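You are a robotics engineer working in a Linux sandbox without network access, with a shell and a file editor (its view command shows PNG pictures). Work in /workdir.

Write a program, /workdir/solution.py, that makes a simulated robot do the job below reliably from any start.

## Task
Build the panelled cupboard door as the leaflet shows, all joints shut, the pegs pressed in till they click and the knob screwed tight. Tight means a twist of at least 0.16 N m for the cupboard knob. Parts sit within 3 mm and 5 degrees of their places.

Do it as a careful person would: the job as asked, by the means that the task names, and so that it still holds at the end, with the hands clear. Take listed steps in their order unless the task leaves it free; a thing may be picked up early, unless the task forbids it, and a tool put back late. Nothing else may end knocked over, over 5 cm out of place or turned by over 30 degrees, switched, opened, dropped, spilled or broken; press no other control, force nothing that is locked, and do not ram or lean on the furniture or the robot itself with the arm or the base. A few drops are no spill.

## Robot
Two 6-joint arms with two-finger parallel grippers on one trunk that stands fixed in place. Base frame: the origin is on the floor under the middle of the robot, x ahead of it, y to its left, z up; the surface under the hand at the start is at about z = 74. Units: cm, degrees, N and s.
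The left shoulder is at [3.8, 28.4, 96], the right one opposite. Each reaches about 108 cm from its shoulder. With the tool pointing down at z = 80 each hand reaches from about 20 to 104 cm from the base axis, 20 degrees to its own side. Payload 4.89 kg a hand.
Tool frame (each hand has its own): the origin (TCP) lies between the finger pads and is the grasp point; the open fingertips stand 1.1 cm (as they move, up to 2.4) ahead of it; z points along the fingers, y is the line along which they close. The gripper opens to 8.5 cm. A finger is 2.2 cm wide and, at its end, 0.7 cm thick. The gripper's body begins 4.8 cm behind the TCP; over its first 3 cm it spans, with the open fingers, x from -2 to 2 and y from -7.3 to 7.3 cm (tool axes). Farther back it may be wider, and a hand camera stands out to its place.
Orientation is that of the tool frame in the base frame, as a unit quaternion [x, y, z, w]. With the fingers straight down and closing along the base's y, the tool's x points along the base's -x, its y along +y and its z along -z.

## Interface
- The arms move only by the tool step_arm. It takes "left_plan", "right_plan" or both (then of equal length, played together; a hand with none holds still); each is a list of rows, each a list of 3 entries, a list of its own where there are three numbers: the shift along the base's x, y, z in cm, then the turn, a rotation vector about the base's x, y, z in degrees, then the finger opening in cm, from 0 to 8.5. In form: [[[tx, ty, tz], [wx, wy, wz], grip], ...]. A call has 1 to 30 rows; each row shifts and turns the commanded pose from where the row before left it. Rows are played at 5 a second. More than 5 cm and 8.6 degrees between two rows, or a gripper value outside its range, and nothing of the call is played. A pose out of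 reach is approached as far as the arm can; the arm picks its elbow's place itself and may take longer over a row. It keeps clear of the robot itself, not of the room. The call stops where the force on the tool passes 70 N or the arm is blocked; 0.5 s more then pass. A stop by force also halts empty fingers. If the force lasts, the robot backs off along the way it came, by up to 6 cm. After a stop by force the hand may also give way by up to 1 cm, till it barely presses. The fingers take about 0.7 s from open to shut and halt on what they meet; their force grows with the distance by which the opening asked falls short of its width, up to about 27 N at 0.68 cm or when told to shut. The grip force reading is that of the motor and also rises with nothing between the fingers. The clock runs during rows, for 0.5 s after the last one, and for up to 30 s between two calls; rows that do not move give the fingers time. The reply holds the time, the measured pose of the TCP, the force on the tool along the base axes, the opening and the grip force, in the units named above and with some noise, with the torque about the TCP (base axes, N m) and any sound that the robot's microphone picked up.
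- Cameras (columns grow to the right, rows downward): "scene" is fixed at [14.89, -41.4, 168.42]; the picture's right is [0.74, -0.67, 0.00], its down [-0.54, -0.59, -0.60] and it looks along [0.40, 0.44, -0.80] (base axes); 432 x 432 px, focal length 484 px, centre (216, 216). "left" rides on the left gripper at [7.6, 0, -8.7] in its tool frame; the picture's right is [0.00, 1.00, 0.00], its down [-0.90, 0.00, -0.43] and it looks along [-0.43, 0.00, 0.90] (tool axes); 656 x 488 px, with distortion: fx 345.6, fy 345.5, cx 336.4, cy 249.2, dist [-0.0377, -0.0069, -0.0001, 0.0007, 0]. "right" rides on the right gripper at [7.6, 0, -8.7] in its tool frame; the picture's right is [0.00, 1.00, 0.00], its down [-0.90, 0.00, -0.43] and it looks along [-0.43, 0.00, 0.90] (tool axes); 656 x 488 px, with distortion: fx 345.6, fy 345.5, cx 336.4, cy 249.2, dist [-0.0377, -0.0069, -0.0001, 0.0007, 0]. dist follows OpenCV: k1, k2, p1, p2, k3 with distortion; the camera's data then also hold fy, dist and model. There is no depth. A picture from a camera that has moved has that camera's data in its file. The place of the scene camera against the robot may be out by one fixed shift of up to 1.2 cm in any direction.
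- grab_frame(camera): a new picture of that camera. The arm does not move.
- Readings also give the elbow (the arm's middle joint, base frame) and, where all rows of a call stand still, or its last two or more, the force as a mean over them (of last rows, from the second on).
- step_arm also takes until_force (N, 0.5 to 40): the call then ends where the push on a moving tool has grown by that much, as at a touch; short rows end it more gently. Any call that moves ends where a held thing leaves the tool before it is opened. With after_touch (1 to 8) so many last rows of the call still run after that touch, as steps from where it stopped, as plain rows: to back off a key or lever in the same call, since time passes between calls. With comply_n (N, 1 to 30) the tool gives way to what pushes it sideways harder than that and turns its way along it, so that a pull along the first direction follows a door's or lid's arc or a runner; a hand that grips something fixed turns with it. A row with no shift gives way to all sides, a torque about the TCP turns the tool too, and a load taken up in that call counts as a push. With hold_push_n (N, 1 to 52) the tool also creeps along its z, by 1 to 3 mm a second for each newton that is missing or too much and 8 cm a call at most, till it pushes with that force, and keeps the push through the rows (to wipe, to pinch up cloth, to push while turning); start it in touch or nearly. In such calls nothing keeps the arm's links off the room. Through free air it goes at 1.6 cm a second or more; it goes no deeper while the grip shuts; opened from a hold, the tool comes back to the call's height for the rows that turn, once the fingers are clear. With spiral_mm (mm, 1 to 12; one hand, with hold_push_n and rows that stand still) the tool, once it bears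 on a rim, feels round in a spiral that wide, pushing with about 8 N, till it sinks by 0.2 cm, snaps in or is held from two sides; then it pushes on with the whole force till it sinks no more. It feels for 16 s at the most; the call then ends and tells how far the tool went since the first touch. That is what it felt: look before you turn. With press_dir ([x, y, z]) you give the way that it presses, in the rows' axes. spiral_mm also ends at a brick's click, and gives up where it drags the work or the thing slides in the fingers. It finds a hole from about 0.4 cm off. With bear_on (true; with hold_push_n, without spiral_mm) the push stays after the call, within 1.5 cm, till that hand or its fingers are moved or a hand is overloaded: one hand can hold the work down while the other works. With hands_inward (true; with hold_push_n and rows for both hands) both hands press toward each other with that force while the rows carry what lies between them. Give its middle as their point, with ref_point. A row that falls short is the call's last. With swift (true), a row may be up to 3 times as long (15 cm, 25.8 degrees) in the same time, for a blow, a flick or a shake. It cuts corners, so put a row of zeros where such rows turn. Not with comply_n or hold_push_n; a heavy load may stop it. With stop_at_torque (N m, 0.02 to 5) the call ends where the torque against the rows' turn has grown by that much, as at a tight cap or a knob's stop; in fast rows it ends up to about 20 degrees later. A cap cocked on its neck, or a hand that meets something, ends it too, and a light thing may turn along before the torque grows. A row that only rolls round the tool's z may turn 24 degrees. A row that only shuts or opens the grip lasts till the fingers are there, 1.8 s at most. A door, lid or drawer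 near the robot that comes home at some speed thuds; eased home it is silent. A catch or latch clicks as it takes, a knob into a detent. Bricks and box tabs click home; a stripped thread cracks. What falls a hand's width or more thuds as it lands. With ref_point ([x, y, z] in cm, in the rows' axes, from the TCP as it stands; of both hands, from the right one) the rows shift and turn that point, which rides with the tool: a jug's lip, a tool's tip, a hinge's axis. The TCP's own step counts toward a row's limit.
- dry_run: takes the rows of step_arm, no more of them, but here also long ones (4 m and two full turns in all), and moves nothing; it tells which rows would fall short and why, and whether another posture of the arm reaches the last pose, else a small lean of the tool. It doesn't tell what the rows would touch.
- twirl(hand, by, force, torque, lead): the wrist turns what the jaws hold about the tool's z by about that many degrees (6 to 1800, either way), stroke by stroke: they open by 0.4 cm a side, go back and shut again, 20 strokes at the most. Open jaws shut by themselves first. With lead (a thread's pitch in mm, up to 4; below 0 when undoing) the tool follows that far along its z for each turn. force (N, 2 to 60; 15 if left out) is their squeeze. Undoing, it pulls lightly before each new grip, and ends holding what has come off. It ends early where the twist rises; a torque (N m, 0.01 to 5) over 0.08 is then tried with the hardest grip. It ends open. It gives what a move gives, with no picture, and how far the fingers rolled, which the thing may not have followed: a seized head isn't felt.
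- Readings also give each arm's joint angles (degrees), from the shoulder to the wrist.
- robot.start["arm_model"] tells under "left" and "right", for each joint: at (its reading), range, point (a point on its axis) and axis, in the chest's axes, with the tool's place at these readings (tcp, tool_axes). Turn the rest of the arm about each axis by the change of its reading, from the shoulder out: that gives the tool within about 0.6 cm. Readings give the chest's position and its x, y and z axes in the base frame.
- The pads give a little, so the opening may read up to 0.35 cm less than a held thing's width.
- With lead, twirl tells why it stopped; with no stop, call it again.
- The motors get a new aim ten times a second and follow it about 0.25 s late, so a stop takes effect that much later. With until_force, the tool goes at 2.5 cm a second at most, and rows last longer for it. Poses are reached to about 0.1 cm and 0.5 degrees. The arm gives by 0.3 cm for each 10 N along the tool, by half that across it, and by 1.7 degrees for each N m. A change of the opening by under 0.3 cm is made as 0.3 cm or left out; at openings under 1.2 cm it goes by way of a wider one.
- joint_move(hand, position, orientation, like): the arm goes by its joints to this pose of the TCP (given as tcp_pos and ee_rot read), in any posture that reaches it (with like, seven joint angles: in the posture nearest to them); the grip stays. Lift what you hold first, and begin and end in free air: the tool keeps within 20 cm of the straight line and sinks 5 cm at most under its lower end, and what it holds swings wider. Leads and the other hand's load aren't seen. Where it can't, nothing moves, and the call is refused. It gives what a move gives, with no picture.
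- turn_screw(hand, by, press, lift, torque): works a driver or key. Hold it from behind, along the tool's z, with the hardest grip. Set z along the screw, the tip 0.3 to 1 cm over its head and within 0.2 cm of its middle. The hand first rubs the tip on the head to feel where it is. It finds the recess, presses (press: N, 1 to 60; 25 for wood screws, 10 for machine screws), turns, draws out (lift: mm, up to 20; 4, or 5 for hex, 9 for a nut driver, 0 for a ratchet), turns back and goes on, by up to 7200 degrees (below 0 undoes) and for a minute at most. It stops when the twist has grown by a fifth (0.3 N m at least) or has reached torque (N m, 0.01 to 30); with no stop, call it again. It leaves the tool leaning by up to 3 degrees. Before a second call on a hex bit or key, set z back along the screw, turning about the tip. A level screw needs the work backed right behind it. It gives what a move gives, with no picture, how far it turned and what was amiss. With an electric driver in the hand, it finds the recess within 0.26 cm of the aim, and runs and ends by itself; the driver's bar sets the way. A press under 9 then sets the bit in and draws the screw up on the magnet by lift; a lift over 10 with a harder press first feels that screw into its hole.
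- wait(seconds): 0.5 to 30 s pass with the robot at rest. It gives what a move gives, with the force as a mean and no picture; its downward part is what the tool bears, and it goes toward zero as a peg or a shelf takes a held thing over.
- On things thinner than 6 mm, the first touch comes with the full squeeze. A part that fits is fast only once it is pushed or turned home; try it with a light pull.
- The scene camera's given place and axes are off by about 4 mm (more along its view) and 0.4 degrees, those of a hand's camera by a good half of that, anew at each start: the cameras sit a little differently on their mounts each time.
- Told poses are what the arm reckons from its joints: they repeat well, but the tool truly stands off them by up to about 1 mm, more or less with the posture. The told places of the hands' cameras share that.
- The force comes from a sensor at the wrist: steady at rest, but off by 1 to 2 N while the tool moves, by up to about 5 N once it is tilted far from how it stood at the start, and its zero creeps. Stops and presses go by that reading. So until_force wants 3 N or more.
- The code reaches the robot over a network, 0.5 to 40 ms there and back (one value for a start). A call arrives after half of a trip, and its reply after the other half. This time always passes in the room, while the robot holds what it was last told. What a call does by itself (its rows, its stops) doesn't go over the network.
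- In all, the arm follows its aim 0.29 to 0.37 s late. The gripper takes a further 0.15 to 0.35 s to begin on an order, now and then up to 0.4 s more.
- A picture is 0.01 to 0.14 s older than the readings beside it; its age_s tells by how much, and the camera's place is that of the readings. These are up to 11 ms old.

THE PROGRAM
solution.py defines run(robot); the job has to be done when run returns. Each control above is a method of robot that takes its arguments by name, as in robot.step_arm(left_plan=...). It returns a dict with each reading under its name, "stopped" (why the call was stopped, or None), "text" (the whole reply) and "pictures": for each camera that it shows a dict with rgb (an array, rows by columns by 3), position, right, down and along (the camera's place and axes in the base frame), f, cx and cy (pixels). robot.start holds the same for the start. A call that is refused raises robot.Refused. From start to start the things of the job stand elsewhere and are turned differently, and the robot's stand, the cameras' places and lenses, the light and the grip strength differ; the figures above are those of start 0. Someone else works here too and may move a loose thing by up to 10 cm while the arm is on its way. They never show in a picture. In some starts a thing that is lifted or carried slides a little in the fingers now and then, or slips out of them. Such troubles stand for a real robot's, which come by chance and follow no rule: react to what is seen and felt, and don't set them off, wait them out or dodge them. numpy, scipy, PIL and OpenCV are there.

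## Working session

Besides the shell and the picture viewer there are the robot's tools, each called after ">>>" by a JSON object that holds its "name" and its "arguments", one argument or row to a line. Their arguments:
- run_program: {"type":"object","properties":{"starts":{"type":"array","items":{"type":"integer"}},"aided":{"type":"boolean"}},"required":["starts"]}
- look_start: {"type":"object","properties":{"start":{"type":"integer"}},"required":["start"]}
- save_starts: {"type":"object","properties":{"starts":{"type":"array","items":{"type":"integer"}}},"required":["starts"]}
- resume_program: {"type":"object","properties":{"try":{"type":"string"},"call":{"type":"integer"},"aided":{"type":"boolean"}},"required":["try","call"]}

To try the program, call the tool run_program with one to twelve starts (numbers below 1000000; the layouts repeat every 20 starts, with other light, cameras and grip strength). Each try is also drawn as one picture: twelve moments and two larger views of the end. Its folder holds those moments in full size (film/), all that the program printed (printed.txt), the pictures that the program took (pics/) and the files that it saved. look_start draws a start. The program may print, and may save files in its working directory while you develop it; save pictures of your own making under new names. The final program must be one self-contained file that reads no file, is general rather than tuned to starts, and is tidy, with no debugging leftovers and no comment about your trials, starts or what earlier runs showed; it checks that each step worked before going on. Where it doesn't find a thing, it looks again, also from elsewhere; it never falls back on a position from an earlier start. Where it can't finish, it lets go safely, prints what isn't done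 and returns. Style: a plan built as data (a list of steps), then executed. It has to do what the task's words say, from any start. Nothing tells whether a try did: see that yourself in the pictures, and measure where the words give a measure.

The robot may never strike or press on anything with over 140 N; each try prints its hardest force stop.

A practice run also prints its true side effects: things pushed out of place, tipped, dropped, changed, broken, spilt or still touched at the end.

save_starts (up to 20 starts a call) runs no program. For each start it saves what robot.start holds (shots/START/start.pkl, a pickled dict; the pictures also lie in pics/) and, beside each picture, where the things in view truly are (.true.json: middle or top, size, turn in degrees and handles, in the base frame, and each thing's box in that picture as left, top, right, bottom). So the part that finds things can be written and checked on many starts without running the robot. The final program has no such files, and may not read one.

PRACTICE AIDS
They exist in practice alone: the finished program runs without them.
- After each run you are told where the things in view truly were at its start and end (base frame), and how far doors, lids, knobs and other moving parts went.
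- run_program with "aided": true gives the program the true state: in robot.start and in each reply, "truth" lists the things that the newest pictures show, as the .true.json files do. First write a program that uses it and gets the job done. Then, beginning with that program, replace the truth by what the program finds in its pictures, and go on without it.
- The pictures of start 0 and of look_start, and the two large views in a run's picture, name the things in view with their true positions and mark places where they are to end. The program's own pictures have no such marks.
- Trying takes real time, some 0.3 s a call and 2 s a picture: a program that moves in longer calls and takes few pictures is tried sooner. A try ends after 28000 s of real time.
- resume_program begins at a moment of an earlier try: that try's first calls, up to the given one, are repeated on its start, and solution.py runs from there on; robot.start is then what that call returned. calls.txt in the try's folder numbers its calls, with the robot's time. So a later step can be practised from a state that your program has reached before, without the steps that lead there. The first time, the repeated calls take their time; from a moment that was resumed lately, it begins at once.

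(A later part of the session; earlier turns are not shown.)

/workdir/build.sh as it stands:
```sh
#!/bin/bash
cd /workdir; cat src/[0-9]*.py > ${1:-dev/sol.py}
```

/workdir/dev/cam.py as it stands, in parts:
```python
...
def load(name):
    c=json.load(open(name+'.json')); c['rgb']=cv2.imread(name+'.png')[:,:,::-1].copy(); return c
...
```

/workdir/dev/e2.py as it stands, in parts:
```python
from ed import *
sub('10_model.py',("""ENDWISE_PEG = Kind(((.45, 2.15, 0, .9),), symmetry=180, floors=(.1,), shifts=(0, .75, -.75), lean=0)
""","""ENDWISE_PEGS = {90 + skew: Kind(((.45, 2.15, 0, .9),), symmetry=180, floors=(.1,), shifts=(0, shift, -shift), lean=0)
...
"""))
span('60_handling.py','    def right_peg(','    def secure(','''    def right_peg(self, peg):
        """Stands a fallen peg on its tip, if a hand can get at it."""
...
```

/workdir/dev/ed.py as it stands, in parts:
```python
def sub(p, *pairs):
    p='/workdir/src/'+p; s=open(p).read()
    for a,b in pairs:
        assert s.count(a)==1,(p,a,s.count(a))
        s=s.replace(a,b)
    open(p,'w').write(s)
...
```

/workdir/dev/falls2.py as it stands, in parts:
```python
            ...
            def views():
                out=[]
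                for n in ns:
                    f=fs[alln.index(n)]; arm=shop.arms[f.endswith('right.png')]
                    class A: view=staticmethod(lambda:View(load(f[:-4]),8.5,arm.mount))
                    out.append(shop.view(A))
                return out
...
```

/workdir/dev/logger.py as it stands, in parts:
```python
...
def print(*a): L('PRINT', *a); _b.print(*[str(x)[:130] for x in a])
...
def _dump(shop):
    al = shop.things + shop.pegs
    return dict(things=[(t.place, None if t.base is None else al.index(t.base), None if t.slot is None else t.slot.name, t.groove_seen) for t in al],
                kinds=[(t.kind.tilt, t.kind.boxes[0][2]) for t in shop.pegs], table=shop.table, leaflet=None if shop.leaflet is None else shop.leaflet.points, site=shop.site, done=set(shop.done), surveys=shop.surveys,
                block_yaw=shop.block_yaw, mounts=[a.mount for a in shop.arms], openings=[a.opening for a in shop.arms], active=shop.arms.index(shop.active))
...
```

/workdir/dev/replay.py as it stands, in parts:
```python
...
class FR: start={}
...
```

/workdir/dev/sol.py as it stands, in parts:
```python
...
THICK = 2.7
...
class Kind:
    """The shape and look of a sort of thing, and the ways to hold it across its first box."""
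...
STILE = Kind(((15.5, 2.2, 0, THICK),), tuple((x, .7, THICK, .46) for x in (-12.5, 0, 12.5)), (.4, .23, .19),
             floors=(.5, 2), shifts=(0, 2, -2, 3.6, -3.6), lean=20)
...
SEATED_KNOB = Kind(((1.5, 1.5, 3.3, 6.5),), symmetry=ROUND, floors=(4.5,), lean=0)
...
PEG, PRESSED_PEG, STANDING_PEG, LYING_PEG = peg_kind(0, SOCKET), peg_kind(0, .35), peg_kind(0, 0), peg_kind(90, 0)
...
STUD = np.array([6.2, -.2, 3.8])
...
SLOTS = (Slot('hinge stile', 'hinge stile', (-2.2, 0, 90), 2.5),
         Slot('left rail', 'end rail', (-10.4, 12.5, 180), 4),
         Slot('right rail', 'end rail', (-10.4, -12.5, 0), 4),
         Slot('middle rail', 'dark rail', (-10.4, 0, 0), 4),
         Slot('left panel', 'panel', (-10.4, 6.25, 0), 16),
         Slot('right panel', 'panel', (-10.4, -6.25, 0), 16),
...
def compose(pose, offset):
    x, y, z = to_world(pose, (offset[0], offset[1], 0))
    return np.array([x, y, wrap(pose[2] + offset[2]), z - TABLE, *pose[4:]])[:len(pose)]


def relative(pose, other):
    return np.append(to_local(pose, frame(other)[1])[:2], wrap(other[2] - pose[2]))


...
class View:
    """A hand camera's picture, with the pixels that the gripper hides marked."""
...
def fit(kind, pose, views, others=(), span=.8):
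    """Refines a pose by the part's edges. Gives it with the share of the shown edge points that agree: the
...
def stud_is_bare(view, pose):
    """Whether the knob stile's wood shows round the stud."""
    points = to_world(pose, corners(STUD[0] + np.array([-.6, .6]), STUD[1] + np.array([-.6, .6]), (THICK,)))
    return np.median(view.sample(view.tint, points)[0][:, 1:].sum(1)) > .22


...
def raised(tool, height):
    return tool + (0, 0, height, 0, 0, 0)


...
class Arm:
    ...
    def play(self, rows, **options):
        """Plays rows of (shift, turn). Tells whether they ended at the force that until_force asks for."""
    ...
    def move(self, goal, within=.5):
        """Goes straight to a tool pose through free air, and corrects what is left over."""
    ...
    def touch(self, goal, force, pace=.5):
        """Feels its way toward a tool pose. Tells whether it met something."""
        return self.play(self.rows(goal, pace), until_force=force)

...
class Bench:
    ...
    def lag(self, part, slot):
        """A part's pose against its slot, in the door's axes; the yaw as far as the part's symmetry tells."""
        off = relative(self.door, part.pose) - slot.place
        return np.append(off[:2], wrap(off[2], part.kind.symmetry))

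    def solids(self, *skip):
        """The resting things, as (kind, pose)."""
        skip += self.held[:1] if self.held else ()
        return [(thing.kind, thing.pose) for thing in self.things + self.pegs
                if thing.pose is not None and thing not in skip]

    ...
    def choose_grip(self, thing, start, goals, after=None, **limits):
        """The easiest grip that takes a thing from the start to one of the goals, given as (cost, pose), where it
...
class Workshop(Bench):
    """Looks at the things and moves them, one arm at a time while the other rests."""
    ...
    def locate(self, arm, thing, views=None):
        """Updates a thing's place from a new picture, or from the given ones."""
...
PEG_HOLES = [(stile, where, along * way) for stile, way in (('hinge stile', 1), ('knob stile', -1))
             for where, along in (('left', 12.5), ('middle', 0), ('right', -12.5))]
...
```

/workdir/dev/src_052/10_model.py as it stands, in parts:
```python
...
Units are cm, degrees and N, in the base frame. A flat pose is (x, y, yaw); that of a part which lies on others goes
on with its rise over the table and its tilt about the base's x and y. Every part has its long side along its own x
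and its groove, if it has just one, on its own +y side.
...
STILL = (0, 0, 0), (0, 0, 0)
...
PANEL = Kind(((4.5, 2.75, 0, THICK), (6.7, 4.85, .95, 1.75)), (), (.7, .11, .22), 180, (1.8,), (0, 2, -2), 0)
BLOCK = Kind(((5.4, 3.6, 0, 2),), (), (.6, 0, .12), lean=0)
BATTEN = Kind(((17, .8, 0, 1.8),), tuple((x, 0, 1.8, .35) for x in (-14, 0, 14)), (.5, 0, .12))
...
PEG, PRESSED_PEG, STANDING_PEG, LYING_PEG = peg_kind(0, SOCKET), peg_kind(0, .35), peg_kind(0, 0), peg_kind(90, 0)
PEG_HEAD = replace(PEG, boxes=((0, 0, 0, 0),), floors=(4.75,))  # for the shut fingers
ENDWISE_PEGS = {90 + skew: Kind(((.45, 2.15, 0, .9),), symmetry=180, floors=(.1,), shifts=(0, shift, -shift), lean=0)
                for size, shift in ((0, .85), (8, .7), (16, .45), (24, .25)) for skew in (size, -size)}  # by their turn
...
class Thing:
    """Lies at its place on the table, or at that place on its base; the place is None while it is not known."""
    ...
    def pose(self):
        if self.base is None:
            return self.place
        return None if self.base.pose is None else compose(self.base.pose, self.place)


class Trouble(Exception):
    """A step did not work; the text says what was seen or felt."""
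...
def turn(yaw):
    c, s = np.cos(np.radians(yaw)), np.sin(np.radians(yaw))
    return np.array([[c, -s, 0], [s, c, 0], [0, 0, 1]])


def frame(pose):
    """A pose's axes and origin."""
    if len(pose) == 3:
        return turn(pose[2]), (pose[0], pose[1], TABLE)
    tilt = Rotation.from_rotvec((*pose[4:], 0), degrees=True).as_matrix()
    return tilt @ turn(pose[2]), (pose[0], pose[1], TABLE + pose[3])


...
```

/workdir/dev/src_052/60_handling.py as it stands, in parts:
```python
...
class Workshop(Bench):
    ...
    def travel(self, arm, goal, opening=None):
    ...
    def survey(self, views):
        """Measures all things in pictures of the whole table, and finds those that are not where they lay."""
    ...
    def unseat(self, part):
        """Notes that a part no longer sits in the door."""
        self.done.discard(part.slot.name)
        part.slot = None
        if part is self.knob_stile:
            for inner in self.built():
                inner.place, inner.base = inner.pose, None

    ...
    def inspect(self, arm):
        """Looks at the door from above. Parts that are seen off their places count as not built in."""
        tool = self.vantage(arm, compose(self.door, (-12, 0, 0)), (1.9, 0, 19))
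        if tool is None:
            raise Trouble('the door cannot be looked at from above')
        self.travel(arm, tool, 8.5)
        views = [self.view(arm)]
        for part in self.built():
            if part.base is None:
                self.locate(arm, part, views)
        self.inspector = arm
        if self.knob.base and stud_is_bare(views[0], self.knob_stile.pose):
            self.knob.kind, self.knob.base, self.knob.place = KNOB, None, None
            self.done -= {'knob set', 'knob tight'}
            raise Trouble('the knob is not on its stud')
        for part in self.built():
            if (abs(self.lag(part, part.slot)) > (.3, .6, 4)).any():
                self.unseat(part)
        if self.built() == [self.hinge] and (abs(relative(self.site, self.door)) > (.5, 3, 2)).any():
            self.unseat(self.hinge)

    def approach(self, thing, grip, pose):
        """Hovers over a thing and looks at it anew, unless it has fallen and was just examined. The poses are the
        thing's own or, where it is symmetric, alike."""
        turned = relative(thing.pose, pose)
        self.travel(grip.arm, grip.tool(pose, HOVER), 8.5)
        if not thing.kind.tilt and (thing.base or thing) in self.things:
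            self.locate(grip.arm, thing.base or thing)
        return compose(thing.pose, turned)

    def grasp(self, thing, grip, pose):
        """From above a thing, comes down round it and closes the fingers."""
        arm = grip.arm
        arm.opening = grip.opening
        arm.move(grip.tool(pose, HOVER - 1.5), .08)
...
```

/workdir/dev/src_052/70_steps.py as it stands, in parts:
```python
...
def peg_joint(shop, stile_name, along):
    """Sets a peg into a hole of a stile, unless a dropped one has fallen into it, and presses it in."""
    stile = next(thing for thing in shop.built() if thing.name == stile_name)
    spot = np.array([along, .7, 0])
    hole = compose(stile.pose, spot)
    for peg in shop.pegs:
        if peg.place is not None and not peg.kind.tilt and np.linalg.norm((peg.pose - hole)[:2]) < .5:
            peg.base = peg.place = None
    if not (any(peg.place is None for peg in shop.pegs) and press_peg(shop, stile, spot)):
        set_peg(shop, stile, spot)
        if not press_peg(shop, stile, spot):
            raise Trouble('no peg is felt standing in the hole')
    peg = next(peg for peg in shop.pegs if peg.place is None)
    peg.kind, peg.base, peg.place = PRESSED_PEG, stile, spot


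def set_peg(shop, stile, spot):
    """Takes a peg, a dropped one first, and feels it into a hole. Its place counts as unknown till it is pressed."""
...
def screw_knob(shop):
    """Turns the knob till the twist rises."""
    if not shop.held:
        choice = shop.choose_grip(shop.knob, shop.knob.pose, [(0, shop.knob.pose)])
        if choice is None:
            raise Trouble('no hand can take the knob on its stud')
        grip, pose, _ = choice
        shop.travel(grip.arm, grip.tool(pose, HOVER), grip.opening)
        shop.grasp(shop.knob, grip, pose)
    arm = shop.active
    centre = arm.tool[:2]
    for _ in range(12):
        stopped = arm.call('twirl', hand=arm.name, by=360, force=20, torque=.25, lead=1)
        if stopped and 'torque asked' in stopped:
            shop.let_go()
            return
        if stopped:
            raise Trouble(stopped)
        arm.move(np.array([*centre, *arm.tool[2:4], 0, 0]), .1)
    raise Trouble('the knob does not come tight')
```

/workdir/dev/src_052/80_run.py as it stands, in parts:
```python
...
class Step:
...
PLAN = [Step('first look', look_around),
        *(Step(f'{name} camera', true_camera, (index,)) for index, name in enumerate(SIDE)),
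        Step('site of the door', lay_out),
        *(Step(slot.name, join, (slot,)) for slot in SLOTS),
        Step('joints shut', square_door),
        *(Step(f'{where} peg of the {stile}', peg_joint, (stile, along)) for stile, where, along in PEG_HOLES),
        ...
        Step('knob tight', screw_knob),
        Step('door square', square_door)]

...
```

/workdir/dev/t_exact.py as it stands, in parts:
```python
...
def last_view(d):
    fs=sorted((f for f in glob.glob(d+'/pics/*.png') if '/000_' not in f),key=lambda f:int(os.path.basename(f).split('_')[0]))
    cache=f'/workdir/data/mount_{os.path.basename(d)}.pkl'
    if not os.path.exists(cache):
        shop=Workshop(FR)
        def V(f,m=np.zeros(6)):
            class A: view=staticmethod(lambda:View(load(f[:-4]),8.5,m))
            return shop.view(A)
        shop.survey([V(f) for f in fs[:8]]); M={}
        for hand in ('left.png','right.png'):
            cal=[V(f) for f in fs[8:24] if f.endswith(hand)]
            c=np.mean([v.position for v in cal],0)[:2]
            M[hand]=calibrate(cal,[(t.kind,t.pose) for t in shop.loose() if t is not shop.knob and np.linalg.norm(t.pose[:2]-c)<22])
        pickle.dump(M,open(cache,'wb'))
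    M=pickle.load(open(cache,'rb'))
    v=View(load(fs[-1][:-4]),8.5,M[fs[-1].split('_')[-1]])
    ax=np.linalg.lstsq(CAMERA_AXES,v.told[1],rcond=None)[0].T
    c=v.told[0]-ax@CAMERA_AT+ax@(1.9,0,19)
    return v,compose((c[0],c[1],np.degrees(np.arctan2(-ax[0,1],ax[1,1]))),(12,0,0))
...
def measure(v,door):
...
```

```bash
cd /workdir && for s in 139 140 143; do echo == $s; tail -32 runs/056_start$s/calls.txt | cut -c1-150; done; cat dev/resbuild.sh devbuild.sh dev/logger.py
```

```text
== 139
484 825.8 s step_arm
485 830.0 s step_arm
486 858.7 s twirl
487 860.3 s step_arm
488 888.0 s twirl
489 889.6 s step_arm
490 917.7 s twirl
491 919.3 s step_arm
492 947.7 s twirl
493 949.3 s step_arm
494 977.4 s twirl
495 979.0 s step_arm
496 1013.0 s twirl
497 1013.8 s step_arm
498 1015.0 s step_arm
499 1016.6 s step_arm
500 1016.6 s grab_frame
501 1021.2 s step_arm
502 1022.2 s step_arm
503 1023.1 s step_arm
504 1026.0 s step_arm
505 1027.7 s step_arm
506 1028.5 s step_arm
507 1030.4 s step_arm
508 1033.6 s step_arm
509 1035.6 s step_arm
510 1036.8 s step_arm
511 1037.8 s step_arm
512 1041.0 s step_arm
513 1041.0 s grab_frame
514 1042.1 s step_arm
515 1045.8 s step_arm
== 140
509 1072.1 s step_arm
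510 1107.3 s twirl
511 1108.1 s step_arm
512 1109.4 s step_arm
513 1111.7 s step_arm
514 1111.7 s grab_frame
515 1116.1 s step_arm
516 1117.1 s step_arm
517 1119.8 s step_arm
518 1121.8 s step_arm
519 1122.7 s step_arm
520 1124.6 s step_arm
521 1127.9 s step_arm
522 1129.7 s step_arm
523 1131.0 s step_arm
524 1132.0 s step_arm
525 1135.3 s step_arm
526 1135.3 s grab_frame
527 1139.5 s step_arm
528 1140.6 s step_arm
529 1143.4 s step_arm
530 1145.5 s step_arm
531 1146.3 s step_arm
532 1148.0 s step_arm
533 1151.2 s step_arm
534 1152.9 s step_arm
535 1154.2 s step_arm
536 1155.2 s step_arm
537 1158.7 s step_arm
538 1158.7 s grab_frame
539 1159.8 s step_arm
540 1163.9 s step_arm
== 143
501 1057.4 s step_arm
502 1059.5 s step_arm
503 1060.8 s step_arm
504 1064.1 s step_arm
505 1064.1 s grab_frame
506 1068.6 s step_arm
507 1069.7 s step_arm
508 1072.5 s step_arm
509 1074.6 s step_arm
510 1075.4 s step_arm
511 1077.0 s step_arm
512 1080.3 s step_arm
513 1082.8 s step_arm
514 1084.1 s step_arm
515 1087.6 s step_arm
516 1087.6 s grab_frame
517 1092.2 s step_arm
518 1093.3 s step_arm
519 1094.3 s step_arm
520 1095.4 s step_arm
521 1098.1 s step_arm
522 1100.0 s step_arm
523 1100.9 s step_arm
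524 1102.4 s step_arm
525 1105.7 s step_arm
526 1107.4 s step_arm
527 1108.6 s step_arm
528 1109.7 s step_arm
529 1113.2 s step_arm
530 1113.2 s grab_frame
531 1114.3 s step_arm
532 1118.2 s step_arm
#!/bin/bash
# resbuild.sh extra.py run:call ... : resume build keyed on the clock of each call
cd /workdir; ./build.sh; X=$1; shift
cat dev/sol.py dev/logger.py $X > solution.py
python3 - "$@" <<'P'
import sys,re,glob
d={}
for a in sys.argv[1:]:
    run,n=a.split(':'); n=int(n)
    k=max(k for k in (int(re.findall(r'state_(\d+)',f)[0]) for f in glob.glob(f'runs/{run}/state_*')) if k<=n)
    t=float(re.search(r'^%d ([\d.]+) s'%n,open(f'runs/{run}/calls.txt').read(),re.M).group(1)); d[t]=open(f'runs/{run}/state_{k}.pkl','rb').read().hex(); print(run,n,k,t)
s=open('solution.py').read(); open('solution.py','w').write(s.replace("RESUME = None","RESUME = %r"%d))
P
#!/bin/bash
# devbuild.sh [extra.py] [state.pkl ...] : solution.py with the logger; with states, resumes from the one whose clock fits
cd /workdir; ./build.sh
X=""; if [[ "$1" == *.py ]]; then X=$1; shift; fi
cat dev/sol.py dev/logger.py $X > solution.py
if [ -n "$1" ]; then python3 - "$@" <<'P'
import sys,re,os
d={}
for f in sys.argv[1:]:
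    n=re.findall(r'state_(\d+)',f)[0]
    t=float(re.search(r'^ *([\d.]+) +#%s '%n,open(os.path.dirname(f)+'/log.txt').read(),re.M).group(1)); d[t]=open(f,'rb').read().hex(); print(os.path.dirname(f),n,t)
s=open('solution.py').read(); s=s.replace("RESUME = None","RESUME = %r"%d); open('solution.py','w').write(s)
P
fi


# ================================================================ DEV ONLY
import time as _time, sys as _sys, traceback as _tb, builtins as _b, pickle as _pk
_log = open('log.txt', 'w'); _S = {}
def L(*a): _log.write(f"{_S.get('t', 0):6.1f} " + ' '.join(str(x) for x in a) + '\n'); _log.flush()
def print(*a): L('PRINT', *a); _b.print(*[str(x)[:130] for x in a])
def R2(x, n=2): return None if x is None else np.round(np.array(x, float), n).tolist()
_NM = {'dark rail': 'dark middle rail', 'panel': 'raised panel', 'peg block': 'joint peg block', 'knob': 'cupboard knob', 'peg': 'joint peg'}
def _err(name, pose):
    T = [t for t in _S.get('truth') or [] if t['name'] == _NM.get(name, name)]
    if not T or pose is None: return ''
    t = min(T, key=lambda t: np.hypot(*(pose[:2] - t['centre'][:2])))
    add = 180 if 'stile' in name else 90 if name in ('end rail', 'dark rail', 'panel') else 0
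    return f"err {R2(pose[:2] - t['centre'][:2])} {wrap(pose[2] - t['yaw'] - add, 360 if 'stile' in name or name == 'end rail' else 180) * (name != 'knob'):.1f} tilt {t['tilt']}"
class _Proxy:
    def __init__(s, r): s.r = r; s.start = r.start; s.Refused = r.Refused; s.n = 0
    def __getattr__(s, k):
        def f(**a):
            o = getattr(s.r, k)(**a); s.n += 1; _S['t'] = o.get('clock', _S.get('t', 0)); _S['n'] = s.n
            if k == 'grab_frame':
                _S['truth'] = o.get('truth'); L(f"  #{s.n} pic {a['camera']}"); return o
            h = a.get('hand') or ('left' if 'left_plan' in a else 'right')
            fn = _sys._getframe(2)
            while fn.f_code.co_name in ('play', 'call', 'move', 'touch', 'jaws', 'travel'): fn = fn.f_back
            ex = {x: v for x, v in a.items() if x not in ('hand', 'left_plan', 'right_plan')}
            q = Rotation.from_quat(o[h + '_ee_rot']).as_matrix(); yaw = np.degrees(np.arctan2(-q[0, 1], q[1, 1]))
            L(f"  #{s.n} {fn.f_code.co_name} {h[0]} p{o[h + '_tcp_pos']} y{yaw:.1f} l{np.degrees(np.arctan2(q[:, 2] @ turn(yaw)[:, 0], -q[2, 2])):.1f} F{o[h + '_contact_force']} g{o[h + '_opening']}",
              ex or '', (o['stopped'] or '')[:160].replace('the force on the tool changed by as much as was asked; the commanded pose now lies on the row', 'FORCE@').split('@')[0], o.get('heard') or '')
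            return o
        return f
def _wrapf(owner, name, after):
    g = getattr(owner, name)
    def f(*a, **k):
        r = g(*a, **k); after(r, *a, **k); return r
    setattr(owner, name, f)
_fit = fit
def fit(*a, **k):
    r = _fit(*a, **k); _S['share'] = r[1]; return r
_fk = find_knob
def find_knob(*a, **k):
    r = _fk(*a, **k); _S['share'] = r[0]; return r
_gd = groove_depth
def groove_depth(v, p, side, o):
    r = _gd(v, p, side, o); L('groove', side, R2(r)); return r
_cal = calibrate
def calibrate(*a):
    r = _cal(*a); L('mount', R2(r)); return r
_wrapf(Workshop, 'measure', lambda r, s, t, v: L('measure', t.name, R2(t.pose), '->', R2(r), f"q{_S['share']:.2f}", _err(t.name, r)))
_wrapf(Workshop, 'find_parts', lambda r, s, v, lost, *a: [L('found', t.name, R2(t.pose), _err(t.name, t.pose)) for t in lost])
_wrapf(Workshop, 'find_groove', lambda r, s, t: L('grooved', R2(t.pose), t.groove_seen, _err(t.name, t.pose)))
_wrapf(Workshop, 'inspect', lambda r, s, a: L('door', a.name, R2(relative(s.site, s.door)), *[f'{t.slot.name[0]}{t.slot.name.split()[1][0]}{R2(s.lag(t, t.slot))}' for t in s.built() if t is not s.hinge and t.base is None]))
_wrapf(Workshop, 'unseat', lambda r, s, t: L('UNSEAT', t.name))
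_wrapf(Workshop, 'grasp', lambda r, s, t, g, p: L('grasped', t.name, g.arm.name, g.shift, g.flip, g.lean, g.floor, g.slack))
_ka = knob_attitude
def knob_attitude(v, n):
    r = _ka(v, n); L('attitude', R2(r[1]), {KNOB: 'up', LYING_KNOB: 'lying', UPENDED_KNOB: 'upended'}[r[0]], R2(r[2]), _err('knob', r[2])); return r
_fp = fit_peg
def fit_peg(v, b, t):
    r = _fp(v, b, t); T = [u for u in _S.get('truth') or [] if u['name'] == 'joint peg']
    u = min(T, key=lambda u: np.hypot(*(r[3][:2] - u['centre'][:2]))) if T else None
    L('fitpeg', len(v), R2(b.mean(1), 1), 'belief', R2(r[0]), 'tilt', R2(r[1], 0), 'level', R2(r[2]), R2(r[3], 1), u and f"err {R2(r[3][:2] - u['centre'][:2])} z {u['centre'][2]} tilt {u['tilt']}"); return r
_wrapf(Workshop, 'tip', lambda r, s, t, *k: L('tipped', t.name, r, t.kind.tilt, R2(t.pose)))
_ff = find_fallen
def find_fallen(*a):
    r = _ff(*a); L('fallen', R2(r[0]), 'EDGE' * (r[1].width == 2.7), R2(r[2], 1), 'middle', R2(to_world(r[2], r[1].middle - (0, 0, TABLE)), 1)); return r
_ts = Workshop.take_stock
def _take(s):
    try: _ts(s)
    except Trouble: raise
    except Exception: L(_tb.format_exc()); raise
Workshop.take_stock = _take
def _mk(st):
    def act(shop, *a):
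        L('STEP', st.name); _S['shop'] = shop; _S['step'] = st.name
        r = [arm.robot for arm in shop.arms]; rp = [arm.reply for arm in shop.arms]
        for arm in shop.arms: arm.robot = arm.reply = None
        _pk.dump(_dump(shop), open(f"state_{_S.get('n', 0)}.pkl", 'wb'))
        for arm, x, y in zip(shop.arms, r, rp): arm.robot, arm.reply = x, y
        try: st.action(shop, *a)
        except Trouble: raise
        except Exception: L(_tb.format_exc()); raise
    return Step(st.name, act, st.arguments)
def _dump(shop):
    al = shop.things + shop.pegs
    return dict(things=[(t.place, None if t.base is None else al.index(t.base), None if t.slot is None else t.slot.name, t.groove_seen) for t in al],
                kinds=[(t.kind.tilt, t.kind.boxes[0][2]) for t in shop.pegs], table=shop.table, leaflet=None if shop.leaflet is None else shop.leaflet.points, site=shop.site, done=set(shop.done), surveys=shop.surveys,
                block_yaw=shop.block_yaw, mounts=[a.mount for a in shop.arms], openings=[a.opening for a in shop.arms], active=shop.arms.index(shop.active))
def _load(shop, d):
    al = shop.things + shop.pegs
    for t, (p, b, sl, g) in zip(al, d['things']):
        t.place, t.base, t.slot, t.groove_seen = p, None if b is None else al[b], next((s for s in SLOTS if s.name == sl), None), g
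    shop.table, shop.site, shop.done, shop.surveys, shop.block_yaw = d['table'], d['site'], d['done'], d['surveys'], d['block_yaw']
    for t, (a, b) in zip(shop.pegs, d.get('kinds', ())): t.kind = {(0, SOCKET): PEG, (0, .35): PRESSED_PEG}.get((a, b)) or peg_kind(a, b)
    if shop.knob.base: shop.knob.kind = SEATED_KNOB
    shop.arms[0].clicks = sum(t.kind is PRESSED_PEG for t in shop.pegs)
    shop.leaflet = ConvexHull(d['leaflet']); shop.active = shop.arms[d['active']]
    for a, m, o in zip(shop.arms, d['mounts'], d['openings']): a.mount, a.opening = m, o
PLAN = [_mk(s) for s in PLAN]
_run = run
RESUME = None
def run(robot):
    if RESUME:
        init = Workshop.__init__
        def again(s, r): init(s, r); _load(s, _pk.loads(bytes.fromhex(RESUME[min(RESUME, key=lambda t: abs(t - robot.start['clock']))])))
        Workshop.__init__ = again
    try: _run(_Proxy(robot))
    except Exception: L(_tb.format_exc()); _b.print(_tb.format_exc()[-400:])
```

```bash
cd /workdir/dev && timeout 575 python3 t_exact.py 053 054
```

```text
053_start112  hinge y   2.98 yaw -0.13 | len 31.15 31.10 | ks x -0.05 y -0.11 (by rails -0.02) | rails -0.02 -0.08 | panels (-0.12,+0.05) (-0.07,+0.01) worst 0.13
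053_start113  hinge y  -5.74 yaw +0.10 | len 31.24 31.15 | ks x -0.10 y -0.04 (by rails -0.00) | rails +0.05 -0.07 | panels (-0.08,-0.03) (-0.03,+0.09) worst 0.10
053_start114  hinge y  -2.43 yaw -0.08 | len 31.26 31.21 | ks x -0.14 y +0.00 (by rails -0.05) | rails +0.09 -0.06 | panels (-0.07,+0.06) (-0.03,+0.17) worst 0.17
053_start115  hinge y   5.85 yaw +0.16 | len 31.23 31.19 | ks x -0.11 y +0.02 (by rails +0.01) | rails +0.03 -0.11 | panels (-0.08,-0.00) (+0.04,-0.10) worst 0.11
053_start116  hinge y  -0.98 yaw +0.05 | len 31.02 31.02 | ks x -0.13 y -0.06 (by rails -0.02) | rails -0.05 +0.01 | panels (+0.07,-0.01) (+0.08,+0.15) worst 0.17
053_start117  hinge y   0.01 yaw -0.30 | len 31.04 30.99 | ks x -0.05 y +0.09 (by rails +0.01) | rails +0.06 +0.07 | panels (-0.07,-0.10) (+0.06,-0.01) worst 0.12
053_start118  hinge y   1.64 yaw -0.10 | len 31.22 31.20 | ks x -0.12 y +0.04 (by rails +0.01) | rails +0.09 -0.03 | panels (-0.07,-0.03) (-0.05,+0.06) worst 0.08
053_start119  hinge y  -7.83 yaw -0.19 | len 31.16 31.14 | ks x -0.04 y -0.11 (by rails -0.02) | rails -0.01 -0.11 | panels (-0.06,-0.17) (+0.01,-0.05) worst 0.18
053_start120  hinge y   6.97 yaw +0.24 | len 31.09 31.04 | ks x -0.05 y +0.06 (by rails -0.03) | rails +0.04 +0.03 | panels (-0.12,+0.06) (-0.09,+0.12) worst 0.15
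053_start121  hinge y  16.16 yaw +0.01 | len 31.18 31.12 | ks x -0.10 y +0.01 (by rails -0.02) | rails +0.03 -0.00 | panels (-0.09,+0.15) (-0.13,+0.07) worst 0.18
053_start122  hinge y   0.36 yaw -0.12 | len 31.25 31.20 | ks x -0.11 y +0.02 (by rails -0.03) | rails +0.07 -0.08 | panels (-0.08,+0.09) (+0.02,+0.13) worst 0.14
053_start123  hinge y   1.56 yaw -0.22 | len 31.23 31.19 | ks x -0.10 y -0.07 (by rails -0.00) | rails +0.02 -0.13 | panels (-0.13,+0.08) (+0.03,-0.03) worst 0.15
054_start124  hinge y   9.61 yaw +0.01 | len 31.18 31.13 | ks x -0.08 y +0.02 (by rails -0.00) | rails +0.08 +0.00 | panels (-0.07,-0.04) (+0.00,+0.16) worst 0.16
054_start125  hinge y  -3.34 yaw -0.13 | len 31.22 31.16 | ks x -0.11 y +0.03 (by rails -0.01) | rails +0.10 -0.04 | panels (-0.03,+0.07) (-0.01,+0.01) worst 0.07
054_start126  hinge y   9.24 yaw +0.17 | len 31.11 31.07 | ks x -0.07 y +0.04 (by rails -0.02) | rails +0.05 +0.02 | panels (-0.05,+0.05) (-0.06,-0.10) worst 0.11
054_start127  hinge y   4.84 yaw -0.20 | len 31.25 31.21 | ks x -0.11 y -0.05 (by rails -0.01) | rails +0.03 -0.12 | panels (-0.10,+0.02) (+0.05,-0.03) worst 0.10
054_start128  hinge y   2.34 yaw -0.01 | len 31.17 31.11 | ks x -0.09 y -0.00 (by rails -0.01) | rails +0.04 -0.03 | panels (-0.15,-0.02) (+0.04,+0.06) worst 0.15
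054_start129  hinge y   7.71 yaw -0.32 | len 31.04 31.02 | ks x -0.04 y -0.04 (by rails -0.02) | rails -0.05 +0.02 | panels (-0.16,-0.23) (+0.02,-0.16) worst 0.28
054_start130  hinge y   1.72 yaw -0.25 | len 31.03 31.02 | ks x -0.04 y -0.06 (by rails -0.03) | rails -0.01 +0.02 | panels (-0.12,-0.04) (-0.05,-0.05) worst 0.13
054_start131  hinge y  -8.49 yaw -0.27 | len 31.12 31.10 | ks x -0.06 y -0.09 (by rails -0.01) | rails -0.02 -0.07 | panels (-0.04,+0.07) (+0.02,+0.03) worst 0.08
```

```bash
cd /workdir/dev && cat > t_centre.py <<'EOF'
from t_exact import *
FIELD=Kind(((4.5,2.75,1.75,THICK),)); FRAME=Kind(((10.4,14.5,0,THICK),))
def built(door):
    shop=Workshop(FR); left=list(shop.things)
    for s in SLOTS:
        t=next(t for t in left if t.name==s.part); left.remove(t); t.slot=s; t.place=compose(door,s.place)
        if t.kind is not STILE: t.base,t.place=shop.hinge,relative(SLOTS[0].place,np.array(s.place))
    for p,(n,_,a) in zip(shop.pegs,PEG_HOLES): p.kind,p.base,p.place=PRESSED_PEG,shop.hinge if n[0]=='h' else shop.knob_stile,np.array([a,.7,0])
    shop.knob.kind,shop.knob.base,shop.knob.place=SEATED_KNOB,shop.knob_stile,np.array([*STUD[:2],0])
    shop.batten.place=compose(door,(.8,0,90))
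    return shop
def one(d):
    v,door=last_view(d); r,door=measure(v,door); shop=built(door)
    for t in (shop.hinge,shop.knob_stile): shop.locate(None,t,[v])
    ks=shop.lag(shop.knob_stile,SLOTS[6]); hy=relative(door,shop.door)
    fr,q=fit(FRAME,compose(shop.door,(-10.4,0,0)),[v],span=.4)
    out=[hy[1],ks[0],ks[1]-r['ks'],relative(door,fr)[0]+10.4,relative(door,fr)[1]-r['rails'].mean(),relative(door,fr)[2],q]
    for s,(x,y) in zip(SLOTS[4:6],r['panels']):
        p,q=fit(FIELD,compose(shop.door,s.place),[v],span=.4)
        a=relative(shop.door,p)-s.place; b=relative(fr,p)-(0,s.place[1],0)
        out+=[a[0],a[1]-y,a[1]-ks[1]/2-(y-r['rails'].mean()),b[0],b[1]-(y-r['rails'].mean()),q]
    return out
if __name__=='__main__':
    runs=sorted([d for r in sys.argv[1:] for d in glob.glob(f'/workdir/runs/{r}_start*')],key=lambda d:int(d.split('start')[-1]))
    with Pool(2) as p: R=np.array(p.map(one,runs))
    names='hingeY ksX ksYerr frX frYerr frYaw frQ'.split()+[h+n for h in 'LR' for n in ('x','yHinge','yMean','xFr','yFr','q')]
    for n,c in zip(names,R.T): print(f'{n:8s} mean {c.mean():+.3f} sd {c.std():.3f} min {c.min():+.2f} max {c.max():+.2f}')
EOF
timeout 575 python3 t_centre.py 053 054 056
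```

```text
hingeY   mean -0.041 sd 0.054 min -0.17 max +0.04
ksX      mean -0.040 sd 0.044 min -0.12 max +0.04
ksYerr   mean +0.046 sd 0.067 min -0.07 max +0.24
frX      mean -0.063 sd 0.044 min -0.14 max +0.02
frYerr   mean -0.001 sd 0.013 min -0.07 max +0.03
frYaw    mean +0.079 sd 0.075 min -0.07 max +0.26
frQ      mean +0.559 sd 0.050 min +0.28 max +0.59
Lx       mean -0.007 sd 0.047 min -0.07 max +0.14
LyHinge  mean +0.092 sd 0.057 min -0.00 max +0.23
LyMean   mean +0.069 sd 0.044 min -0.02 max +0.16
LxFr     mean +0.043 sd 0.061 min -0.09 max +0.24
LyFr     mean +0.051 sd 0.024 min +0.02 max +0.13
Lq       mean +0.852 sd 0.058 min +0.69 max +0.89
Rx       mean +0.068 sd 0.050 min -0.04 max +0.18
RyHinge  mean -0.013 sd 0.059 min -0.09 max +0.14
RyMean   mean -0.035 sd 0.045 min -0.11 max +0.06
RxFr     mean +0.101 sd 0.058 min -0.00 max +0.22
RyFr     mean -0.054 sd 0.028 min -0.10 max +0.03
Rq       mean +0.851 sd 0.081 min +0.62 max +0.89
```

```bash
cd /workdir/dev && cp -r ../src src_056 && python3 - <<'EOF'
from ed import *
sub('10_model.py',("    tilt = Rotation.from_rotvec((*pose[4:], 0), degrees=True).as_matrix()\n","    tilt = Rotation.from_rotvec((*pose[4:], 0, 0, 0)[:3], degrees=True).as_matrix()\n"))
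EOF
cd .. && ./build.sh && cd dev && cat > t_centre2.py <<'EOF'
from t_centre import *
TX={132:89.5,133:79.5,134:79.5,135:84.5,136:84.5,137:79.5,138:74.5,139:89.5,140:79.5,141:84.5,142:69.5,143:79.5}
TY={132:2.5,133:-5.5,134:-2.1,135:5.7,136:-.5,137:.6,138:1.9,139:-8.4,140:6.9,141:16.6,142:-.4,143:1.0}
def one(d):
    res=[]
    for mode in (0,1):
        v,door=last_view(d); r,door=measure(v,door); shop=built(compose(door,np.random.default_rng(1).normal(0,.1,3))); n=int(d.split('start')[-1]); rise=0
        if mode:
            rise=fit(STILE,np.append(shop.hinge.pose,0),[v],shop.solids(shop.hinge))[0][3]; v.position[2]-=rise
        for t in (shop.hinge,shop.knob_stile): shop.locate(None,t,[v])
        ks=shop.lag(shop.knob_stile,SLOTS[6])
        out=[rise,shop.hinge.pose[0]-TX.get(n,np.nan),shop.hinge.pose[1]-TY.get(n,np.nan),shop.door[2],ks[0],ks[1]-r['ks'],ks[2]]
        for s,(x,y) in zip(SLOTS[4:6],r['panels']):
            p,q=fit(FIELD,compose(shop.door,s.place),[v],span=.4)
            a=relative(shop.door,p)-s.place
            out+=[a[0],a[1]-y,a[2],q]
        res.append(out)
    return res
if __name__=='__main__':
    runs=sorted([d for r in sys.argv[1:] for d in glob.glob(f'/workdir/runs/{r}_start*')],key=lambda d:int(d.split('start')[-1]))
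    with Pool(2) as p: R=np.array(p.map(one,runs))
    names='rise absX absY yaw ksX ksYerr ksYaw'.split()+[h+n for h in 'LR' for n in ('x','yErr','yaw','q')]
    for i,n in enumerate(names): print(f'{n:8s}',*[f'| mean {np.nanmean(c):+.3f} sd {np.nanstd(c):.3f} min {np.nanmin(c):+.2f} max {np.nanmax(c):+.2f}' for c in R[:,:,i].T])
    print(np.round(R[:,0,5],2)); print(np.round(R[:,1,5],2)); print(np.round(R[:,1,0],2))
EOF
timeout 575 python3 t_centre2.py 053 054 056
```

```text
rise     | mean +0.000 sd 0.000 min +0.00 max +0.00 | mean +0.144 sd 0.076 min +0.01 max +0.30
absX     | mean +0.066 sd 0.084 min -0.10 max +0.21 | mean -0.020 sd 0.068 min -0.16 max +0.11
absY     | mean -0.114 sd 0.091 min -0.27 max -0.00 | mean -0.051 sd 0.074 min -0.13 max +0.11
yaw      | mean -0.094 sd 0.163 min -0.40 max +0.25 | mean -0.087 sd 0.165 min -0.39 max +0.25
ksX      | mean -0.040 sd 0.045 min -0.12 max +0.04 | mean +0.048 sd 0.024 min -0.06 max +0.08
ksYerr   | mean +0.039 sd 0.047 min -0.06 max +0.17 | mean +0.002 sd 0.009 min -0.03 max +0.01
ksYaw    | mean +0.079 sd 0.071 min -0.05 max +0.26 | mean +0.072 sd 0.070 min -0.04 max +0.26
Lx       | mean -0.007 sd 0.047 min -0.07 max +0.14 | mean +0.053 sd 0.046 min -0.06 max +0.15
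LyErr    | mean +0.098 sd 0.053 min +0.02 max +0.24 | mean +0.039 sd 0.023 min -0.01 max +0.09
Lyaw     | mean +0.258 sd 0.308 min -0.29 max +0.89 | mean +0.241 sd 0.312 min -0.29 max +0.84
Lq       | mean +0.852 sd 0.059 min +0.69 max +0.89 | mean +0.780 sd 0.097 min +0.59 max +0.89
Rx       | mean +0.068 sd 0.050 min -0.04 max +0.18 | mean +0.127 sd 0.047 min +0.02 max +0.20
RyErr    | mean -0.007 sd 0.058 min -0.09 max +0.14 | mean -0.038 sd 0.027 min -0.09 max +0.00
Ryaw     | mean +0.014 sd 0.227 min -0.44 max +0.43 | mean +0.020 sd 0.244 min -0.54 max +0.52
Rq       | mean +0.851 sd 0.081 min +0.62 max +0.89 | mean +0.789 sd 0.117 min +0.59 max +0.89
[ 0.03  0.09  0.03  0.01  0.   -0.01  0.11  0.02  0.01  0.04  0.04  0.04  0.05  0.06  0.01  0.17  0.01  0.01  0.01  0.01 -0.06  0.03  0.07  0.11  0.    0.01  0.03  0.01  0.08  0.01  0.09  0.13]
[ 0.01 -0.01 -0.01 -0.01  0.   -0.01 -0.01  0.01  0.01  0.01  0.    0.01  0.    0.    0.    0.   -0.    0.01  0.01  0.01 -0.   -0.01  0.01  0.01  0.    0.01  0.    0.01  0.    0.01 -0.03 -0.01]
[0.12 0.21 0.22 0.17 0.01 0.03 0.17 0.13 0.06 0.15 0.22 0.19 0.16 0.18 0.08 0.2  0.13 0.03 0.01 0.09 0.15 0.17 0.23 0.2  0.02 0.02 0.2  0.18 0.25 0.12 0.3  0.21]
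```

```bash
cd /workdir/dev && python3 - <<'EOF'
from ed import *
sub('10_model.py',
 ("""on with its rise over the table and its tilt about the base's x and y.""","""on with its rise over the table and any tilt about the base's x and y."""),
 ("BLOCK = Kind(","FIELD = Kind(((4.5, 2.75, 1.75, THICK),))  # what stands out of a panel in the door\nBLOCK = Kind("),
 ("PEG_HEAD = replace(PEG, boxes=((0, 0, 0, 0),), floors=(4.75,))  # for the shut fingers\n",""),
)
sub('60_handling.py',
 ('''        """Looks at the door from above. Parts that are seen off their places count as not built in."""''',
  '''        """Looks at the door from above, with the camera's height set by the hinge stile's length, and gives the view.
        Parts that are seen off their places count as not built in."""'''),
 ("""        views = [self.view(arm)]
        for part in self.built():
            if part.base is None:
                self.locate(arm, part, views)
        self.inspector = arm
        if self.knob.base and stud_is_bare(views[0], self.knob_stile.pose):""",
  """        view = self.view(arm)
        if self.hinge.slot:
            pose, share = fit(STILE, np.append(self.hinge.pose, 0), [view], self.solids(self.hinge))
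            view.position[2] -= pose[3] * (share > .3 and abs(pose[3]) < .6)
        for part in self.built():
            if part.base is None:
                self.locate(arm, part, [view])
        self.inspector = arm
        if self.knob.base and stud_is_bare(view, self.knob_stile.pose):"""),
 ("""            self.unseat(self.hinge)

    def approach""","""            self.unseat(self.hinge)
        return view

    def point_at(self, pose, level):
        \"\"\"Brings the shut fingers over a place at some level. Gives the arm and the tool pose that touches it.\"\"\"
        spot = Thing('spot', replace(PEG, boxes=((0, 0, 0, 0),), floors=(level,)))
        choice = self.choose_grip(spot, pose, [(0, pose)])
        if choice is None:
            raise Trouble('no fingertips reach the place that is to be pressed')
        arm, tool = choice[0].arm, choice[0].tool(choice[1])
        self.travel(arm, raised(tool, 3), 0)
        arm.move(raised(tool, 2), .1)
        return arm, tool

    def approach"""),
)
sub('70_steps.py',
 ("""    hole = compose(stile.pose, spot)
    choice = shop.choose_grip(Thing('peg head', PEG_HEAD), hole, [(0, hole)])
    if choice is None:
        raise Trouble('no hand can press the peg')
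    grip, pose, _ = choice
    arm, tool = grip.arm, grip.tool(pose)

    def clicked():
        return sum(arm.clicks for arm in shop.arms) > sum(peg.kind is PRESSED_PEG for peg in shop.pegs)

    shop.travel(arm, raised(tool, 3), 0)
    arm.move(raised(tool, 2), .1)
    if felt""","""    arm, tool = shop.point_at(compose(stile.pose, spot), 4.75)

    def clicked():
        return sum(arm.clicks for arm in shop.arms) > sum(peg.kind is PRESSED_PEG for peg in shop.pegs)

    if felt"""),
 ("""    raise Trouble('the knob does not come tight')
""","""    raise Trouble('the knob does not come tight')


def centre_panels(shop):
    \"\"\"Draws the panels sideways in their grooves, with the fingertips, till both lie midway between their rails.\"\"\"
    for tolerance in (.15, .15, .15, .2, .2, None):
        view, offs = shop.inspect(shop.active), {}
        for panel in (part for part in shop.built() if part.kind is PANEL):
            seen, share = fit(FIELD, panel.pose, [view], span=.5)
            if share < .3:
                raise Trouble(f'the {panel.slot.name} is not seen sitting in its place')
            offs[panel] = relative(panel.pose, seen)[1]
        panel = max(offs, key=lambda panel: abs(offs[panel]))
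        if abs(offs[panel]) < (tolerance or .25):
            return
        if tolerance is None:
            raise Trouble(f'the {panel.slot.name} stays {abs(offs[panel]):.2f} cm off')
        arm, tool = shop.point_at(panel.pose, THICK)
        arm.touch(raised(tool, -.8), 4, .2)
        arm.play([(-offs[panel] / 5 * turn(panel.pose[2])[:, 1], (0, 0, 0))] * 5 + [STILL] * 3)
        arm.move(raised(arm.tool, 3))
"""))
sub('80_run.py',("Step('door square', square_door)]","Step('door square', square_door),\n        Step('panels centred', centre_panels)]"))
EOF
cat > mkstate.py <<'EOF'
"""Writes the program's state at the last picture of finished tries, for resuming."""
from t_centre import *
exec(src[src.index('def _dump'):src.index('def _load')])
for run in sys.argv[1:]:
    d='/workdir/runs/'+run
    fs=sorted((f for f in glob.glob(d+'/pics/*.png') if '/000_' not in f),key=lambda f:int(os.path.basename(f).split('_')[0]))
    first=Workshop(FR)
    def V(f):
        class A: view=staticmethod(lambda:View(load(f[:-4]),8.5,np.zeros(6)))
        return first.view(A)
    first.survey([V(f) for f in fs[:8]])
    v,door=last_view(d); r,door=measure(v,door); shop=built(door)
    shop.table,shop.leaflet,shop.batten.place,shop.block.place=first.table,first.leaflet,first.batten.place,first.block.place
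    face=compose(shop.batten.pose,(0,.8,-90)); shop.site=compose(face,(0,relative(face,door)[1],0))
    M=pickle.load(open(f'/workdir/data/mount_{run}.pkl','rb'))
    for a in shop.arms: a.mount=M[a.name+'.png']
    shop.active=shop.arms[fs[-1].endswith('right.png')]; shop.done={s.name for s in PLAN[:-2]}
    n=max(int(l.split()[0]) for l in open(d+'/calls.txt') if 'grab_frame' in l)
    pickle.dump(_dump(shop),open(f'{d}/state_{n}.pkl','wb')); print(f'{run}:{n}')
EOF
cat > exp_centre.py <<'EOF'

_f2 = fit
def fit(kind, pose, *a, **k):
    r = _f2(kind, pose, *a, **k)
    if kind is FIELD: L('field', R2(relative(pose, r[0])), R2(r[1]))
    if len(pose) == 4: L('rise', R2(r[0][3]), R2(r[1]))
    return r
EOF
cd .. && ./build.sh && cd dev && python3 mkstate.py 056_start137 054_start129 056_start139 056_start143
```

```text
056_start137:456
054_start129:531
056_start139:513
056_start143:530
```

```bash
cd /workdir && dev/resbuild.sh dev/exp_centre.py 056_start137:456 054_start129:531 056_start139:513 056_start143:530 && python3 -c "import ast;ast.parse(open('solution.py').read())"
```

```text
056_start137 456 456 982.2
054_start129 531 531 1100.7
056_start139 513 513 1041.0
056_start143 530 530 1113.2
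```

>>> {"name": "resume_program", "arguments": {
  "try": "056_start137",
  "call": 456,
  "aided": true
}}

```text
start 137: the program ran to its end; ended at 1126 s after 110 calls; force stops 0; side effects: none; picture: runs/057_start137/film.png
truly, at the start (base frame, cm): hinge stile middle [74.7, 0.4, 75.3], turned -87.0 degrees; knob stile middle [70.5, -39.1, 75.9], turned 13.0 degrees; end rail middle [58.8, 18.1, 75.3], turned -58.0 degrees; dark middle rail middle [63.1, 34.0, 75.3], turned -58.0 degrees; end rail middle [62.5, 47.8, 75.3], turned -110.0 degrees; raised panel middle [88.6, 37.6, 75.3], turned 12.0 degrees; raised panel middle [57.5, -12.1, 75.3], turned 61.0 degrees; joint peg middle [72.6, -21.4, 76.9], turned -108.0 degrees; joint peg middle [71.4, -24.8, 76.9], turned -108.0 degrees; joint peg middle [70.3, -28.2, 76.9], turned -108.0 degrees; joint peg middle [76.0, -22.5, 76.9], turned -108.0 degrees; joint peg middle [74.9, -25.9, 76.9], turned -108.0 degrees; joint peg middle [73.7, -29.3, 76.9], turned -108.0 degrees; cupboard knob middle [63.0, -26.0, 75.6], turned -44.0 degrees; joint peg block middle [73.2, -25.3, 75.0], turned -108.0 degrees; door leaflet middle [93.9, 2.0, 87.3], turned -90.0 degrees
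truly, at the end (base frame, cm): hinge stile middle [79.5, 0.6, 75.3], turned -90.0 degrees; knob stile middle [63.1, 0.5, 75.9], turned 90.0 degrees; end rail middle [71.3, 13.1, 75.3], turned 90.0 degrees; dark middle rail middle [71.3, 0.6, 75.3], turned -90.0 degrees; end rail middle [71.3, -11.9, 75.3], turned -90.0 degrees; raised panel middle [71.3, -5.6, 75.3], turned 90.0 degrees; raised panel middle [71.3, 6.6, 75.3], turned -90.0 degrees; joint peg middle [78.8, 13.1, 76.5], turned -60.0 degrees; joint peg middle [63.8, 13.0, 76.5], turned -120.0 degrees; joint peg middle [63.8, 0.5, 76.5], turned -75.0 degrees; joint peg middle [78.8, 0.6, 76.5], turned -134.0 degrees; joint peg middle [78.8, -11.9, 76.5], turned -75.0 degrees; joint peg middle [63.8, -12.0, 76.5], turned -90.0 degrees; cupboard knob middle [62.9, -5.7, 78.3], turned -15.0 degrees
panels centred: no fingertips reach the place that is to be pressed
panels centred: no fingertips reach the place that is to be pressed
panels centred: no fingertips reach the place that is to be pressed
panels centred: no fingertips reach the place that is to be pressed
panels centred: no fingertips reach the place that is to be pressed
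panels centred: no fingertips reach the place that is to be pressed
Not done: panels centred
```

```bash
cd /workdir/dev && python3 - <<'EOF'
from ed import *
sub('70_steps.py',("shop.point_at(panel.pose, THICK)\n        arm.touch(raised(tool, -.8), 4, .2)","shop.point_at(panel.pose, THICK + .2)\n        arm.touch(raised(tool, -1), 4, .2)"))
sub('60_handling.py',("Gives the arm and the tool pose that touches it.","Gives the arm and the tool pose at that level."))
EOF
cd /workdir && grep -E 'rise|field|door ' runs/057_start137/log.txt | head -12; dev/resbuild.sh dev/exp_centre.py 056_start137:456 054_start129:531 056_start139:513 056_start143:530
```

```text
   0.0 STEP door square
 983.3 rise 0.01 0.81
 983.3 door right [-0.09, -0.03, -0.38] ks[0.06, -0.05, 0.08]
 983.3 rise 0.01 0.81
 983.3 door right [-0.08, -0.02, -0.38] ks[0.06, -0.05, 0.07]
 983.3 field [0.06, -0.16, -0.16] 0.73
 983.3 field [0.11, 0.04, -0.1] 0.86
 986.2   #4 rise r p[71.58, 0.66, 95.05] y-0.7 l-0.2 F[-0.7, 0.8, -0.7] g8.52   
1010.6 rise 0.09 0.79
1010.6 door left [-0.18, 0.1, -0.22] ks[0.04, -0.06, 0.11]
1010.6 rise 0.1 0.79
1010.6 door left [-0.17, 0.1, -0.22] ks[0.04, -0.07, 0.1]
056_start137 456 456 982.2
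054_start129 531 531 1100.7
056_start139 513 513 1041.0
056_start143 530 530 1113.2
```

>>> {"name": "resume_program", "arguments": {
  "try": "056_start137",
  "call": 456,
  "aided": true
}}

```text
start 137: the program ran to its end; ended at 1029 s after 27 calls; force stops 0; side effects: none; picture: runs/058_start137/film.png
truly, at the start (base frame, cm): hinge stile middle [74.7, 0.4, 75.3], turned -87.0 degrees; knob stile middle [70.5, -39.1, 75.9], turned 13.0 degrees; end rail middle [58.8, 18.1, 75.3], turned -58.0 degrees; dark middle rail middle [63.1, 34.0, 75.3], turned -58.0 degrees; end rail middle [62.5, 47.8, 75.3], turned -110.0 degrees; raised panel middle [88.6, 37.6, 75.3], turned 12.0 degrees; raised panel middle [57.5, -12.1, 75.3], turned 61.0 degrees; joint peg middle [72.6, -21.4, 76.9], turned -108.0 degrees; joint peg middle [71.4, -24.8, 76.9], turned -108.0 degrees; joint peg middle [70.3, -28.2, 76.9], turned -108.0 degrees; joint peg middle [76.0, -22.5, 76.9], turned -108.0 degrees; joint peg middle [74.9, -25.9, 76.9], turned -108.0 degrees; joint peg middle [73.7, -29.3, 76.9], turned -108.0 degrees; cupboard knob middle [63.0, -26.0, 75.6], turned -44.0 degrees; joint peg block middle [73.2, -25.3, 75.0], turned -108.0 degrees; door leaflet middle [93.9, 2.0, 87.3], turned -90.0 degrees
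truly, at the end (base frame, cm): hinge stile middle [79.5, 0.6, 75.3], turned -90.0 degrees; knob stile middle [63.1, 0.5, 75.9], turned 90.0 degrees; end rail middle [71.3, 13.1, 75.3], turned 90.0 degrees; dark middle rail middle [71.3, 0.6, 75.3], turned -90.0 degrees; end rail middle [71.3, -11.9, 75.3], turned -90.0 degrees; raised panel middle [71.3, -5.6, 75.3], turned 90.0 degrees; raised panel middle [71.3, 6.6, 75.3], turned -90.0 degrees; joint peg middle [78.8, 13.1, 76.5], turned -60.0 degrees; joint peg middle [63.8, 13.0, 76.5], turned -120.0 degrees; joint peg middle [63.8, 0.5, 76.5], turned -75.0 degrees; joint peg middle [78.8, 0.6, 76.5], turned -134.0 degrees; joint peg middle [78.8, -11.9, 76.5], turned -75.0 degrees; joint peg middle [63.8, -12.0, 76.5], turned -90.0 degrees; cupboard knob middle [62.9, -5.7, 78.3], turned -15.0 degrees
The door is built.
```

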